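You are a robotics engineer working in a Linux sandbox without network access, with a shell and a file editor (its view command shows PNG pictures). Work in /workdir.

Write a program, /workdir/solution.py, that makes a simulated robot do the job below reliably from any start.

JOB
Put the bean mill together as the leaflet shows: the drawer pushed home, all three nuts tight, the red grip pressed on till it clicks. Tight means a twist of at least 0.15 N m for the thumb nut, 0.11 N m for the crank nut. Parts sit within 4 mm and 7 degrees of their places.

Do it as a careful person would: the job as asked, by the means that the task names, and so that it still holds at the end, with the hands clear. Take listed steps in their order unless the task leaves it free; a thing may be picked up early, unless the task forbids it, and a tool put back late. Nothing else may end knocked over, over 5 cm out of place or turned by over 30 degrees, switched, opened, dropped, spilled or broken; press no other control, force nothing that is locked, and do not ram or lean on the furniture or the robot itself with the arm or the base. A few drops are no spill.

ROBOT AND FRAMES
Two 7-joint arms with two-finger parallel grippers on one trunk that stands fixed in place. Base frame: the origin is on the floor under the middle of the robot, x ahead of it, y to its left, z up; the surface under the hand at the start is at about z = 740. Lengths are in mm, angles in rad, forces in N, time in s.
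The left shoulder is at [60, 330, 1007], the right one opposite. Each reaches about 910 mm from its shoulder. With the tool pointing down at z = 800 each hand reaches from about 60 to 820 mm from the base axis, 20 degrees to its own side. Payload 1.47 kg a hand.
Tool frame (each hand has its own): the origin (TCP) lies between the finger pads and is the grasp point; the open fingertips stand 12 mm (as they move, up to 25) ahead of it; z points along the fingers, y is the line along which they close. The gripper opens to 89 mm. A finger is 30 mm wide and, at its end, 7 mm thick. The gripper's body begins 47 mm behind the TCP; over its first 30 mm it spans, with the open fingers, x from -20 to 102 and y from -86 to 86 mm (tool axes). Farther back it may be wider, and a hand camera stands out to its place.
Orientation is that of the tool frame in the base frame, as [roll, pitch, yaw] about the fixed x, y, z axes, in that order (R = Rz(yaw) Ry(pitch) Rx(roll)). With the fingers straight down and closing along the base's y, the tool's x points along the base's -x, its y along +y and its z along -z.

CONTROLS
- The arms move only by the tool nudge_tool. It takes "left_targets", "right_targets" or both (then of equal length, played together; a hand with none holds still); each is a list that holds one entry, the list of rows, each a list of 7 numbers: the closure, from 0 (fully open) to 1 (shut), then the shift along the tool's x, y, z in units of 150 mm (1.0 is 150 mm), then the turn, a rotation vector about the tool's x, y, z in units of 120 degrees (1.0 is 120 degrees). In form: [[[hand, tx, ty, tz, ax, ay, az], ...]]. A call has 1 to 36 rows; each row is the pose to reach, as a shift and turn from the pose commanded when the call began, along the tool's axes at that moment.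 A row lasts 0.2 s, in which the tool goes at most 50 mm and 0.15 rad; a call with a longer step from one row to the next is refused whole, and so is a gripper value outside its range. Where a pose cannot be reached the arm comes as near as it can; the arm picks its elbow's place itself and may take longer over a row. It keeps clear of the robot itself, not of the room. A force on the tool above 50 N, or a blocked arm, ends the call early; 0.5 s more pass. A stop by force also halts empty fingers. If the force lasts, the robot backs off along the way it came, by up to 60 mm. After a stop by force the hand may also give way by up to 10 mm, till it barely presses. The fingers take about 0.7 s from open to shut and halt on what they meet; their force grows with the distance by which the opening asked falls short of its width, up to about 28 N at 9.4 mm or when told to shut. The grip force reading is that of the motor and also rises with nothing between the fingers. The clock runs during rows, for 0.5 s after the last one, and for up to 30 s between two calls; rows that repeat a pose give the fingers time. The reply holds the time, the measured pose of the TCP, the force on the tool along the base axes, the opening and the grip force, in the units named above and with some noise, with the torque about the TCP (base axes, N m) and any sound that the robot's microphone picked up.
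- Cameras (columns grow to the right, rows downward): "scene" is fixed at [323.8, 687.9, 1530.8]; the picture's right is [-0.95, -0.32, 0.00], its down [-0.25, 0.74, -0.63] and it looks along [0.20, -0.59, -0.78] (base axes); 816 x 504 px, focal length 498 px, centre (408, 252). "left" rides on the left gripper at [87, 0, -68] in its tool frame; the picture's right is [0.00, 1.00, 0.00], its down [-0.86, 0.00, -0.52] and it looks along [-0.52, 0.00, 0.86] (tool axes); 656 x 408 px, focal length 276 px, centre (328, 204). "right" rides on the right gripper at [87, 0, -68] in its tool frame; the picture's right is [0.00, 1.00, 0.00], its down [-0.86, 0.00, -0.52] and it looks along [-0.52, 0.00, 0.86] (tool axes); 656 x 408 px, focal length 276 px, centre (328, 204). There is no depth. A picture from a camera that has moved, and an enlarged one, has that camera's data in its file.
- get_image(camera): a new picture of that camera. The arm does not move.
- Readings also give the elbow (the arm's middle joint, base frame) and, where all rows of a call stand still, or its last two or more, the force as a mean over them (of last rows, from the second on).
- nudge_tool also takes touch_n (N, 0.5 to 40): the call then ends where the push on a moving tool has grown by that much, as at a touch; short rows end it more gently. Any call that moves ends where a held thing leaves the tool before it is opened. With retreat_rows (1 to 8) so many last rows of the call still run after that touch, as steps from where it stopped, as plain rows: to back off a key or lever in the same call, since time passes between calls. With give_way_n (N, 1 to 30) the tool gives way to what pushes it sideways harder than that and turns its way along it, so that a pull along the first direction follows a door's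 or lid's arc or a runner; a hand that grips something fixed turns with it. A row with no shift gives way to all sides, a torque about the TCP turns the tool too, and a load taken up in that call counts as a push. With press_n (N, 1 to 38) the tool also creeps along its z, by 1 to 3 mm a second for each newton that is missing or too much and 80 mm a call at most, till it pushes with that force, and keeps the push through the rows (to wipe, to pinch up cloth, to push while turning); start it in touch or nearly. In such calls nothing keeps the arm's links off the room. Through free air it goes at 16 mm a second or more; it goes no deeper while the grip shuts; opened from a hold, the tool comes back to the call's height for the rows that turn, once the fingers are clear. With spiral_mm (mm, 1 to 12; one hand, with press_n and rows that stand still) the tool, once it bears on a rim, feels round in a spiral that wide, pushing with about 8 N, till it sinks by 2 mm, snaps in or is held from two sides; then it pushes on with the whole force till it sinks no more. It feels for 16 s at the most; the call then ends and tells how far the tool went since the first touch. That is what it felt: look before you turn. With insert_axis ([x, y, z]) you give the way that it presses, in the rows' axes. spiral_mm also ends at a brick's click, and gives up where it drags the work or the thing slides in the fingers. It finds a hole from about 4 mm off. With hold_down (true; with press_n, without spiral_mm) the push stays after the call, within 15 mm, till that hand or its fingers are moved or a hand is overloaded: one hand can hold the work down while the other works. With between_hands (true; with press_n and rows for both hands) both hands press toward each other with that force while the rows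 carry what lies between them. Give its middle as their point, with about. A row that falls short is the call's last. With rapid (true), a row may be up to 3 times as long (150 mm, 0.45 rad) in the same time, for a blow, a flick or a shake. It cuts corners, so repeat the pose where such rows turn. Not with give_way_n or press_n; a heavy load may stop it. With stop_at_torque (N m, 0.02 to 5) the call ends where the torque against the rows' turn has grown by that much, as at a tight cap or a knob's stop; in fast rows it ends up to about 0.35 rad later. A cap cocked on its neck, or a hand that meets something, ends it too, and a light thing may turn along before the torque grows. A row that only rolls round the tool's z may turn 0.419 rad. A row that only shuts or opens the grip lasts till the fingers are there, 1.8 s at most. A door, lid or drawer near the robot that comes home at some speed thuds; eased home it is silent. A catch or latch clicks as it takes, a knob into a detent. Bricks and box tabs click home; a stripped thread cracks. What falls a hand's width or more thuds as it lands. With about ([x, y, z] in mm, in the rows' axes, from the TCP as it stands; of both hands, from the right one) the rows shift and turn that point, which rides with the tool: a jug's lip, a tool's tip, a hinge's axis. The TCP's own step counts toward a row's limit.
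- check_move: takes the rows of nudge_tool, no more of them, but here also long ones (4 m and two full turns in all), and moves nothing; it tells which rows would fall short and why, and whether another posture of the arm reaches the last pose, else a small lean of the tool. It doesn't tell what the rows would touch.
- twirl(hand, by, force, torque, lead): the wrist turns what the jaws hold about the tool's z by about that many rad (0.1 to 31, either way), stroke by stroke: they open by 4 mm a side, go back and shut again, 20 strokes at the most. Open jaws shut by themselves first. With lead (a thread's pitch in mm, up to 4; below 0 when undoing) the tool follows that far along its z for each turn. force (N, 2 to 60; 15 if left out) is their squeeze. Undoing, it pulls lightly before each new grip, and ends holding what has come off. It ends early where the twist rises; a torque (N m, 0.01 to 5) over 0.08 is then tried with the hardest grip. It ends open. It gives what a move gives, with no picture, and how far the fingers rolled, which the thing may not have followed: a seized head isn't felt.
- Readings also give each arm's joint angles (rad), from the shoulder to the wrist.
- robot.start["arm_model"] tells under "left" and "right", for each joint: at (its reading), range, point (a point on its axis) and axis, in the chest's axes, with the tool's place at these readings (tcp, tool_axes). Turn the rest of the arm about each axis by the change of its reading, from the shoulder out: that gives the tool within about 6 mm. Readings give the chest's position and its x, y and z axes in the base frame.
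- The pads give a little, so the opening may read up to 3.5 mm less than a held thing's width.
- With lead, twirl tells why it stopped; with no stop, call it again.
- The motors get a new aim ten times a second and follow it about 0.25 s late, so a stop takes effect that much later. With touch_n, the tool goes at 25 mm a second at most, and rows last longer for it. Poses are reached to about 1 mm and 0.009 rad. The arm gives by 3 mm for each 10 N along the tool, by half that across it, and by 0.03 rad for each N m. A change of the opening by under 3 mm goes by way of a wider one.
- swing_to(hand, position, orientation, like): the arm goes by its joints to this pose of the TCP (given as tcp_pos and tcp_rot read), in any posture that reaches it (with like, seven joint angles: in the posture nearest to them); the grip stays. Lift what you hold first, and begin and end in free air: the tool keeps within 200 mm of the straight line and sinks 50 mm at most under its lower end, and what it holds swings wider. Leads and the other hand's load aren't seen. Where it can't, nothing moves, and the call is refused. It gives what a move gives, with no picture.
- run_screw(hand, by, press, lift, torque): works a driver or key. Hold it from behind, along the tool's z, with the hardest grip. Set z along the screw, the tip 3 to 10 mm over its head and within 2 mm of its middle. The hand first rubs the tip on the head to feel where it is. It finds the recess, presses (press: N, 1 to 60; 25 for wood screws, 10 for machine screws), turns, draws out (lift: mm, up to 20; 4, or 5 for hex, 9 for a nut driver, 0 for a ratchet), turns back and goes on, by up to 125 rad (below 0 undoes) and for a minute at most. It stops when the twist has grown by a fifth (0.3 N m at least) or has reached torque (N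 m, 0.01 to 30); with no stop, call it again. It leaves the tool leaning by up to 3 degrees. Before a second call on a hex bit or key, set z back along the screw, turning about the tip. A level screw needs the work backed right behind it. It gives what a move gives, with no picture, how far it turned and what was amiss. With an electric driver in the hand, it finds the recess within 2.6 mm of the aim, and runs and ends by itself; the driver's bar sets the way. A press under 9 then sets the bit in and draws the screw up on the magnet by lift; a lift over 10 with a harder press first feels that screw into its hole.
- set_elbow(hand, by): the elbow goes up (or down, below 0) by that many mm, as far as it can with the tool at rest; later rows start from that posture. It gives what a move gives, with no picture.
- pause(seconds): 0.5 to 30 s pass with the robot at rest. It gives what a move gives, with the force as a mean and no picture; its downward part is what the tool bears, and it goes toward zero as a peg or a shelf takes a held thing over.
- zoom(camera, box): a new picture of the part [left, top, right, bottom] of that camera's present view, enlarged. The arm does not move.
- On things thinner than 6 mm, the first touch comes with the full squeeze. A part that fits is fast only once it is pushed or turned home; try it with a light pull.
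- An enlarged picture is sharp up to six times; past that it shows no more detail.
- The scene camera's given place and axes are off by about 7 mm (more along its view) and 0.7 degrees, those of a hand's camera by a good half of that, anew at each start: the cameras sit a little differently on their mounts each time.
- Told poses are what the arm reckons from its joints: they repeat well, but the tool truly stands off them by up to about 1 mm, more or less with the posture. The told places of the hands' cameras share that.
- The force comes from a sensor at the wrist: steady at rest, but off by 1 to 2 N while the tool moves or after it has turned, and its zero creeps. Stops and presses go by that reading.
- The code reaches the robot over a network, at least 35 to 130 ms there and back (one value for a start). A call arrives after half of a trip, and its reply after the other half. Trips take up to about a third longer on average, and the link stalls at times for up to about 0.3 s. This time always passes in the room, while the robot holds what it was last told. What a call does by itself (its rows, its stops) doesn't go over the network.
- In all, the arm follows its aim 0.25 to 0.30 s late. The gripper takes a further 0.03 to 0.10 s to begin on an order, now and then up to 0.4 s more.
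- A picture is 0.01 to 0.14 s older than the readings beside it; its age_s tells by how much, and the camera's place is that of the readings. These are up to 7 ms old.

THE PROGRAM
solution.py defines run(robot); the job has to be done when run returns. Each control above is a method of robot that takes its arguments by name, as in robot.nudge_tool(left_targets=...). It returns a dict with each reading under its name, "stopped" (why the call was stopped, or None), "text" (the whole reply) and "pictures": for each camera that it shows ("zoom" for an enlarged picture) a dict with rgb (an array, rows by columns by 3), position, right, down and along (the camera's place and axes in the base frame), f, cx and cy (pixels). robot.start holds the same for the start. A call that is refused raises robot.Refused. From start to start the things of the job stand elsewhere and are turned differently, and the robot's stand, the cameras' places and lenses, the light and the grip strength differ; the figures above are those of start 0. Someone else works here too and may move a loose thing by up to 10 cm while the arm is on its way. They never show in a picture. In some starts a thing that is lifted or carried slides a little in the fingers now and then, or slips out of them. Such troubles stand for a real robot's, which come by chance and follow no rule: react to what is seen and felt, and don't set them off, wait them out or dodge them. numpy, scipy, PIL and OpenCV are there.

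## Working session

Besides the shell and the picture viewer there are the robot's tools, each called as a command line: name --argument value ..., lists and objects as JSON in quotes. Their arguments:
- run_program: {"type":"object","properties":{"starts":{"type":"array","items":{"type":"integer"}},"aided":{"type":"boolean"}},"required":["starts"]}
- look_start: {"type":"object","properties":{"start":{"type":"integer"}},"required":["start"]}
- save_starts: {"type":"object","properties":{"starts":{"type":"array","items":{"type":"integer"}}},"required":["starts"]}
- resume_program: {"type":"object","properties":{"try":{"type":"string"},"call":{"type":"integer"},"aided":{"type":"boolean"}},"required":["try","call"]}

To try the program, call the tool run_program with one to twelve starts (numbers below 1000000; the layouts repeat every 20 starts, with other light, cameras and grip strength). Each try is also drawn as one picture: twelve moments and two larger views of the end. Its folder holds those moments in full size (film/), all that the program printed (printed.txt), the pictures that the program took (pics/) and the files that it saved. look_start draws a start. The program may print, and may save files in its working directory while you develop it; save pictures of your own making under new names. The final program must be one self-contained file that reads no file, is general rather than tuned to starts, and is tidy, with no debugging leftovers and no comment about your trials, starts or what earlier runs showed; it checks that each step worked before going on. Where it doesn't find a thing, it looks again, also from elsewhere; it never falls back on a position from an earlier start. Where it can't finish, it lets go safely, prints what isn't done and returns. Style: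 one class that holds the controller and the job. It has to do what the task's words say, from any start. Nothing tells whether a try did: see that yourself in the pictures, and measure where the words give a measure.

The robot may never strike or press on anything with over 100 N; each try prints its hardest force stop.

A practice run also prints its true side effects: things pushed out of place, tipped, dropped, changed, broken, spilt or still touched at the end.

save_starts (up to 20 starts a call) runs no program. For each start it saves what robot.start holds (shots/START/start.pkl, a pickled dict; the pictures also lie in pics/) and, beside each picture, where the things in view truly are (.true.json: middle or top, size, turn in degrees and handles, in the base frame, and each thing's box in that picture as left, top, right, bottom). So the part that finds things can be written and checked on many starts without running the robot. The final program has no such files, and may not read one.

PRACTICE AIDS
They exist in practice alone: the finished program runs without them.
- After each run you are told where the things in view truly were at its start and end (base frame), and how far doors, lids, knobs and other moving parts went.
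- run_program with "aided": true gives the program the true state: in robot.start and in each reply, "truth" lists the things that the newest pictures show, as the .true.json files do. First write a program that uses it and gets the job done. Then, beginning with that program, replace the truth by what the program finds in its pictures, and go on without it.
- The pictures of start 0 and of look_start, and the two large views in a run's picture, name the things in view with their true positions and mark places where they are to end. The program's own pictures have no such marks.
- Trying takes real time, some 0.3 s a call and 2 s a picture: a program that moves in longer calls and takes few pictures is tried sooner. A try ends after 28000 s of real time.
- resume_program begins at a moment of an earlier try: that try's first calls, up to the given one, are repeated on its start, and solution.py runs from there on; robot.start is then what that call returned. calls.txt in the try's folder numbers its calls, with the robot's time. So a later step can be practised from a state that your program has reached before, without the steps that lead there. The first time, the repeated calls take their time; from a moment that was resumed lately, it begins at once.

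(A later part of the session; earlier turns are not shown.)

View /workdir/pics/m.png

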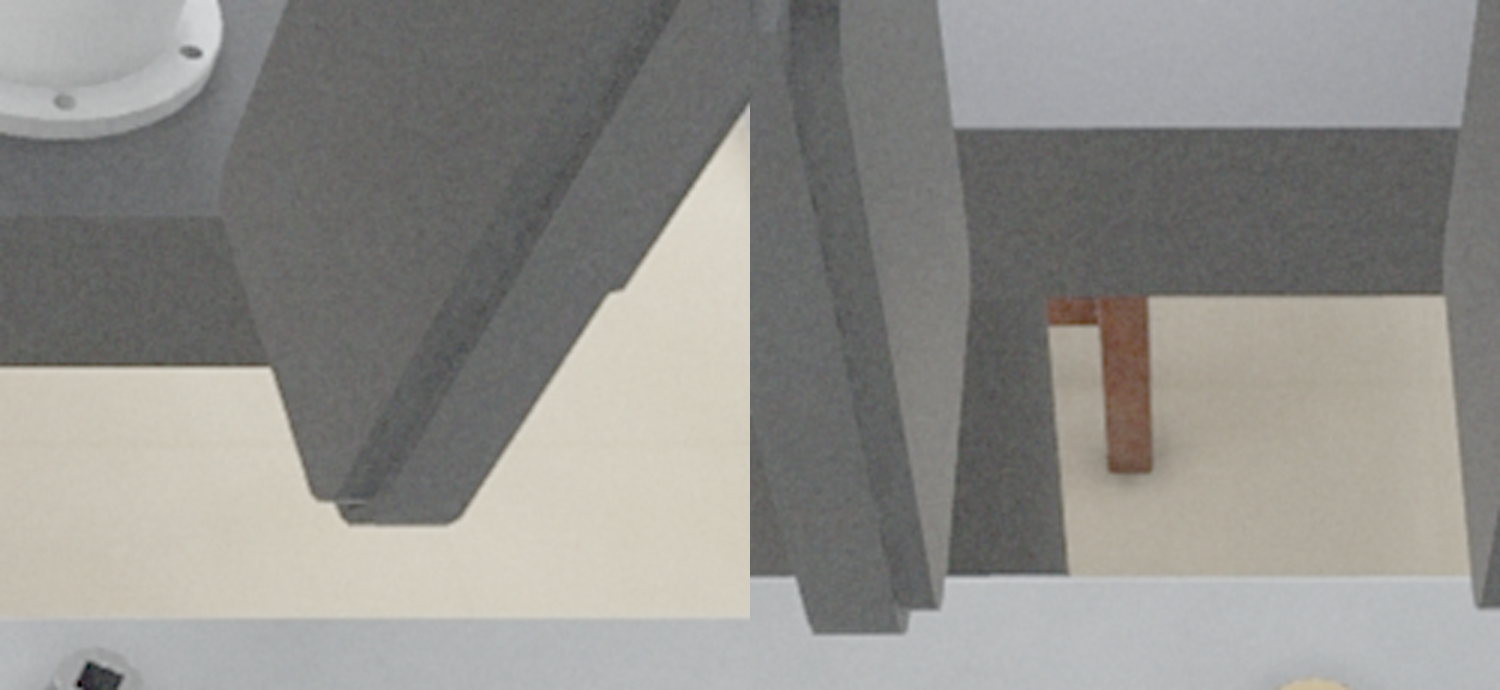

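```bash
cd /workdir && python3 - <<'EOF'
import json,glob,pickle
t=json.load(open(glob.glob('shots/0/pics/*scene.true.json')[0]))
for x in (t if isinstance(t,list) else t['things']): print(x)
s=pickle.load(open('shots/0/start.pkl','rb'));print(s.keys());print(s['arm_model']['left']['range'])
EOF
cat dev/base.py | head -5; ls start0/pics pics | head -40
```

```text
{'name': 'mill stand', 'centre': [557.0, 98.0, 823.0], 'size': [170.0, 130.0, 166.0], 'yaw': -87.0, 'tilt': 0, 'foot_top_z': [740.0, 906.0], 'box': [344, 167, 429, 291]}
{'name': 'meal drawer', 'centre': [432.0, 411.0, 756.0], 'size': [56.0, 105.0, 32.0], 'yaw': -52.0, 'tilt': 0, 'foot_top_z': [740.0, 772.0], 'box': [358, 386, 427, 441]}
{'name': 'bearing bush', 'centre': [612.0, -165.0, 750.0], 'size': [21.0, 21.0, 21.0], 'yaw': 57.0, 'tilt': 0, 'foot_top_z': [740.0, 761.0], 'box': [400, 154, 409, 166]}
{'name': 'mill spindle', 'centre': [642.0, -44.0, 817.0], 'size': [10.0, 10.0, 147.0], 'yaw': -76.0, 'tilt': 0, 'foot_top_z': [744.0, 891.0], 'box': [369, 141, 376, 189]}
{'name': 'cone burr', 'centre': [410.0, 237.0, 754.0], 'size': [34.0, 34.0, 28.0], 'yaw': 73.0, 'tilt': 0, 'foot_top_z': [740.0, 768.0], 'box': [429, 316, 448, 337]}
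{'name': 'ring burr', 'centre': [556.0, 315.0, 753.0], 'size': [55.0, 66.0, 26.0], 'yaw': -177.0, 'tilt': 0, 'foot_top_z': [740.0, 766.0], 'box': [330, 322, 363, 360]}
{'name': 'feed auger', 'centre': [681.0, 63.0, 756.0], 'size': [38.0, 38.0, 32.0], 'yaw': -138.0, 'tilt': 0, 'foot_top_z': [740.0, 772.0], 'box': [329, 211, 348, 229]}
{'name': 'bean hopper', 'centre': [693.0, 398.0, 769.0], 'size': [93.0, 93.0, 58.0], 'yaw': 1.0, 'tilt': 0, 'foot_top_z': [740.0, 798.0], 'box': [218, 319, 278, 377]}
{'name': 'bearing bridge', 'centre': [394.0, -4.0, 755.0], 'size': [160.0, 22.0, 30.0], 'yaw': -80.0, 'tilt': 0, 'foot_top_z': [740.0, 770.0], 'box': [470, 205, 486, 266]}
{'name': 'mill crank', 'centre': [533.0, -63.0, 752.0], 'size': [96.0, 22.0, 24.0], 'yaw': -30.0, 'tilt': 0, 'foot_top_z': [740.0, 764.0], 'box': [408, 183, 440, 214]}
{'name': 'thumb nut', 'centre': [670.0, 174.0, 747.0], 'size': [25.0, 25.0, 15.0], 'yaw': -65.0, 'tilt': 0, 'foot_top_z': [740.0, 755.0], 'box': [315, 256, 329, 269]}
{'name': 'thumb nut', 'centre': [455.0, 112.0, 747.0], 'size': [25.0, 25.0, 15.0], 'yaw': 89.0, 'tilt': 0, 'foot_top_z': [740.0, 755.0], 'box': [427, 261, 441, 274]}
{'name': 'crank nut', 'centre': [424.0, -183.0, 748.0], 'size': [22.0, 22.0, 17.0], 'yaw': 74.0, 'tilt': 0, 'foot_top_z': [740.0, 757.0], 'box': [479, 168, 490, 179]}
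{'name': 'crank grip', 'centre': [368.0, -170.0, 757.0], 'size': [25.0, 25.0, 34.0], 'yaw': 4.0, 'tilt': 0, 'foot_top_z': [740.0, 774.0]}
dict_keys(['stopped', 'text', 'time_s', 'left_tcp_pos', 'left_tcp_rot', 'left_wrist_force', 'left_wrist_torque', 'left_gripper_width', 'left_finger_force', 'left_joint angles', 'left_elbow', 'right_tcp_pos', 'right_tcp_rot', 'right_wrist_force', 'right_wrist_torque', 'right_gripper_width', 'right_finger_force', 'right_joint angles', 'right_elbow', 'chest position', 'chest axes', 'pictures', 'arm_model'])
[[-3.05433, 3.05433], [-2.02458, 2.05949], [-3.05433, 3.05433], [-0.05236, 3.15905], [-3.05433, 3.05433], [-1.65806, 3.10669], [-3.05433, 3.05433]]
import numpy as np, cv2, pickle
from scipy.spatial.transform import Rotation as Rot
DOWN=np.diag([-1.,1,-1])
def Rz(a): return Rot.from_euler('z',a).as_matrix()
def Ry(a): return Rot.from_euler('y',a).as_matrix()
pics:
m.png
m2.png
m3.png

start0/pics:
000_left.json
000_left.png
000_right.json
000_right.png
000_scene.json
000_scene.png
```

View /workdir/start0/pics/000_scene.png

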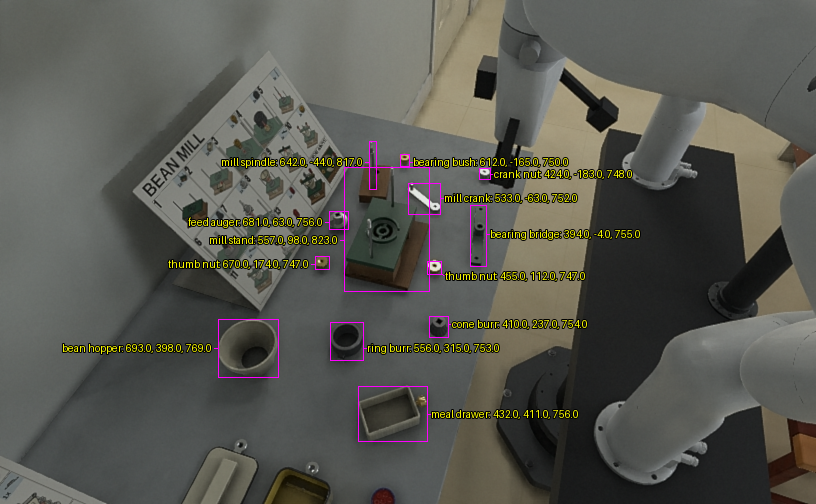

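```bash
cd /workdir && python3 - <<'EOF'
import json,glob,pickle
log,t=pickle.load(open('runs/009_start1/log.pkl','rb'))
for x in t: print(x['name'],x['centre'],x['size'],x['yaw'],x['foot_top_z'],{k:v for k,v in x.items() if k not in('name','centre','size','yaw','foot_top_z','box','tilt')})
import numpy as np
for s in range(20):
    T={}
    for f in glob.glob(f'shots/{s}/pics/*.true.json'):
        t=json.load(open(f))
        for x in (t if isinstance(t,list) else t['things']): T[(x['name'],tuple(x['centre']))]=x
    st=[x for x in T.values() if x['name']=='mill stand'][0]
    S=pickle.load(open(f'shots/{s}/start.pkl','rb'))
    print(s,len(T),st['centre'][:2],st['yaw'],S['chest position'],S['left_tcp_pos'],sorted(set(k[0] for k in T)-{'mill stand','meal drawer','bearing bush','mill spindle','cone burr','ring burr','feed auger','bean hopper','bearing bridge','mill crank','thumb nut','crank nut','crank grip'}))
EOF
```

```text
mill stand [539.0, 118.0, 823.0] [170.0, 130.0, 166.0] -83.0 [740.0, 906.0] {}
meal drawer [600.0, 310.0, 756.0] [56.0, 105.0, 32.0] 5.0 [740.0, 772.0] {}
bearing bush [560.0, -81.0, 750.0] [21.0, 21.0, 21.0] 7.0 [740.0, 761.0] {}
mill spindle [644.0, -92.0, 817.0] [10.0, 10.0, 147.0] -83.0 [744.0, 891.0] {}
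cone burr [374.0, 292.0, 754.0] [34.0, 34.0, 28.0] 60.0 [740.0, 768.0] {}
ring burr [490.0, 286.0, 753.0] [55.0, 66.0, 26.0] 124.0 [740.0, 766.0] {}
feed auger [650.0, 183.0, 756.0] [38.0, 38.0, 32.0] 173.0 [740.0, 772.0] {}
bean hopper [699.0, 438.0, 769.0] [93.0, 93.0, 58.0] -168.0 [740.0, 798.0] {}
bearing bridge [516.0, -22.0, 755.0] [160.0, 22.0, 30.0] -180.0 [740.0, 770.0] {}
mill crank [516.0, -191.0, 752.0] [96.0, 22.0, 24.0] -57.0 [740.0, 764.0] {}
thumb nut [682.0, 49.0, 747.0] [25.0, 25.0, 15.0] -146.0 [740.0, 755.0] {}
thumb nut [384.0, 176.0, 747.0] [25.0, 25.0, 15.0] -125.0 [740.0, 755.0] {}
crank nut [422.0, 66.0, 748.0] [22.0, 22.0, 17.0] -68.0 [740.0, 757.0] {}
crank grip [410.0, -234.0, 757.0] [25.0, 25.0, 34.0] -55.0 [740.0, 774.0] {}
spindle block [647.0, -116.0, 752.0] [100.0, 60.0, 24.0] -83.0 [740.0, 764.0] {}
mill leaflet [826.0, 121.0, 873.0] [420.0, 193.0, 265.0] -90.0 [740.0, 1005.0] {}
0 14 [557.0, 98.0] -87.0 [0.1, -0.3, 1007.0] [355.4, 164.3, 1110.4] []
1 16 [539.0, 118.0] -83.0 [0.0, -0.1, 1007.0] [428.3, 176.0, 1013.3] ['mill leaflet', 'spindle block']
2 16 [456.0, 96.0] -1.0 [0.0, -0.1, 1007.0] [446.0, 122.9, 1009.1] ['mill leaflet', 'spindle block']
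3 15 [555.0, 112.0] -90.0 [-0.0, 0.2, 1007.0] [375.2, 113.5, 1100.8] ['spindle block']
4 16 [477.0, 104.0] 161.0 [-0.0, -0.1, 1007.0] [442.8, 134.1, 1052.3] ['mill leaflet', 'spindle block']
5 16 [494.0, -56.0] -92.0 [0.1, -0.0, 1007.0] [462.5, 11.0, 1089.0] ['mill leaflet', 'spindle block']
6 15 [594.0, 73.0] 95.0 [0.0, -0.1, 1007.2] [373.2, 119.0, 1070.3] ['spindle block']
7 16 [403.0, 50.0] -90.0 [-0.2, 0.2, 1007.2] [437.3, 151.8, 1061.7] ['mill leaflet', 'spindle block']
8 16 [413.0, 16.0] 81.0 [-0.1, -0.3, 1007.3] [486.3, 221.2, 1005.6] ['mill leaflet', 'spindle block']
9 16 [424.0, 91.0] 87.0 [0.2, -0.1, 1007.0] [369.8, 128.9, 1098.3] ['mill leaflet', 'spindle block']
10 16 [505.0, 105.0] -90.0 [-0.1, 0.0, 1007.1] [490.3, 337.3, 1032.5] ['chilli dish', 'spindle block']
11 15 [567.0, 46.0] -89.0 [-0.1, 0.0, 1007.1] [371.9, 123.1, 1086.2] ['spindle block']
12 16 [449.0, 53.0] -83.0 [-0.0, 0.0, 1007.1] [345.3, 185.0, 1107.5] ['mill leaflet', 'spindle block']
13 16 [523.0, -5.0] -88.0 [-0.1, 0.1, 1007.0] [426.6, 179.2, 1043.3] ['chilli dish', 'spindle block']
14 16 [391.0, 24.0] -94.0 [0.2, 0.1, 1007.0] [452.3, 98.5, 1035.4] ['mill leaflet', 'spindle block']
15 16 [521.0, 151.0] -88.0 [0.0, -0.1, 1007.0] [414.2, 206.8, 1023.4] ['mill leaflet', 'spindle block']
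16 16 [629.0, 142.0] 178.0 [-0.0, -0.2, 1006.9] [385.2, 255.6, 1066.8] ['chilli dish', 'spindle block']
17 16 [564.0, 8.0] -15.0 [-0.1, -0.0, 1006.9] [434.3, 162.4, 1008.2] ['chilli dish', 'spindle block']
18 15 [617.0, 137.0] -90.0 [0.2, 0.2, 1006.9] [405.7, 223.0, 1051.7] ['chilli dish']
19 16 [554.0, 101.0] -85.0 [-0.0, 0.0, 1006.9] [426.1, 180.6, 1058.3] ['chilli dish', 'spindle block']
```

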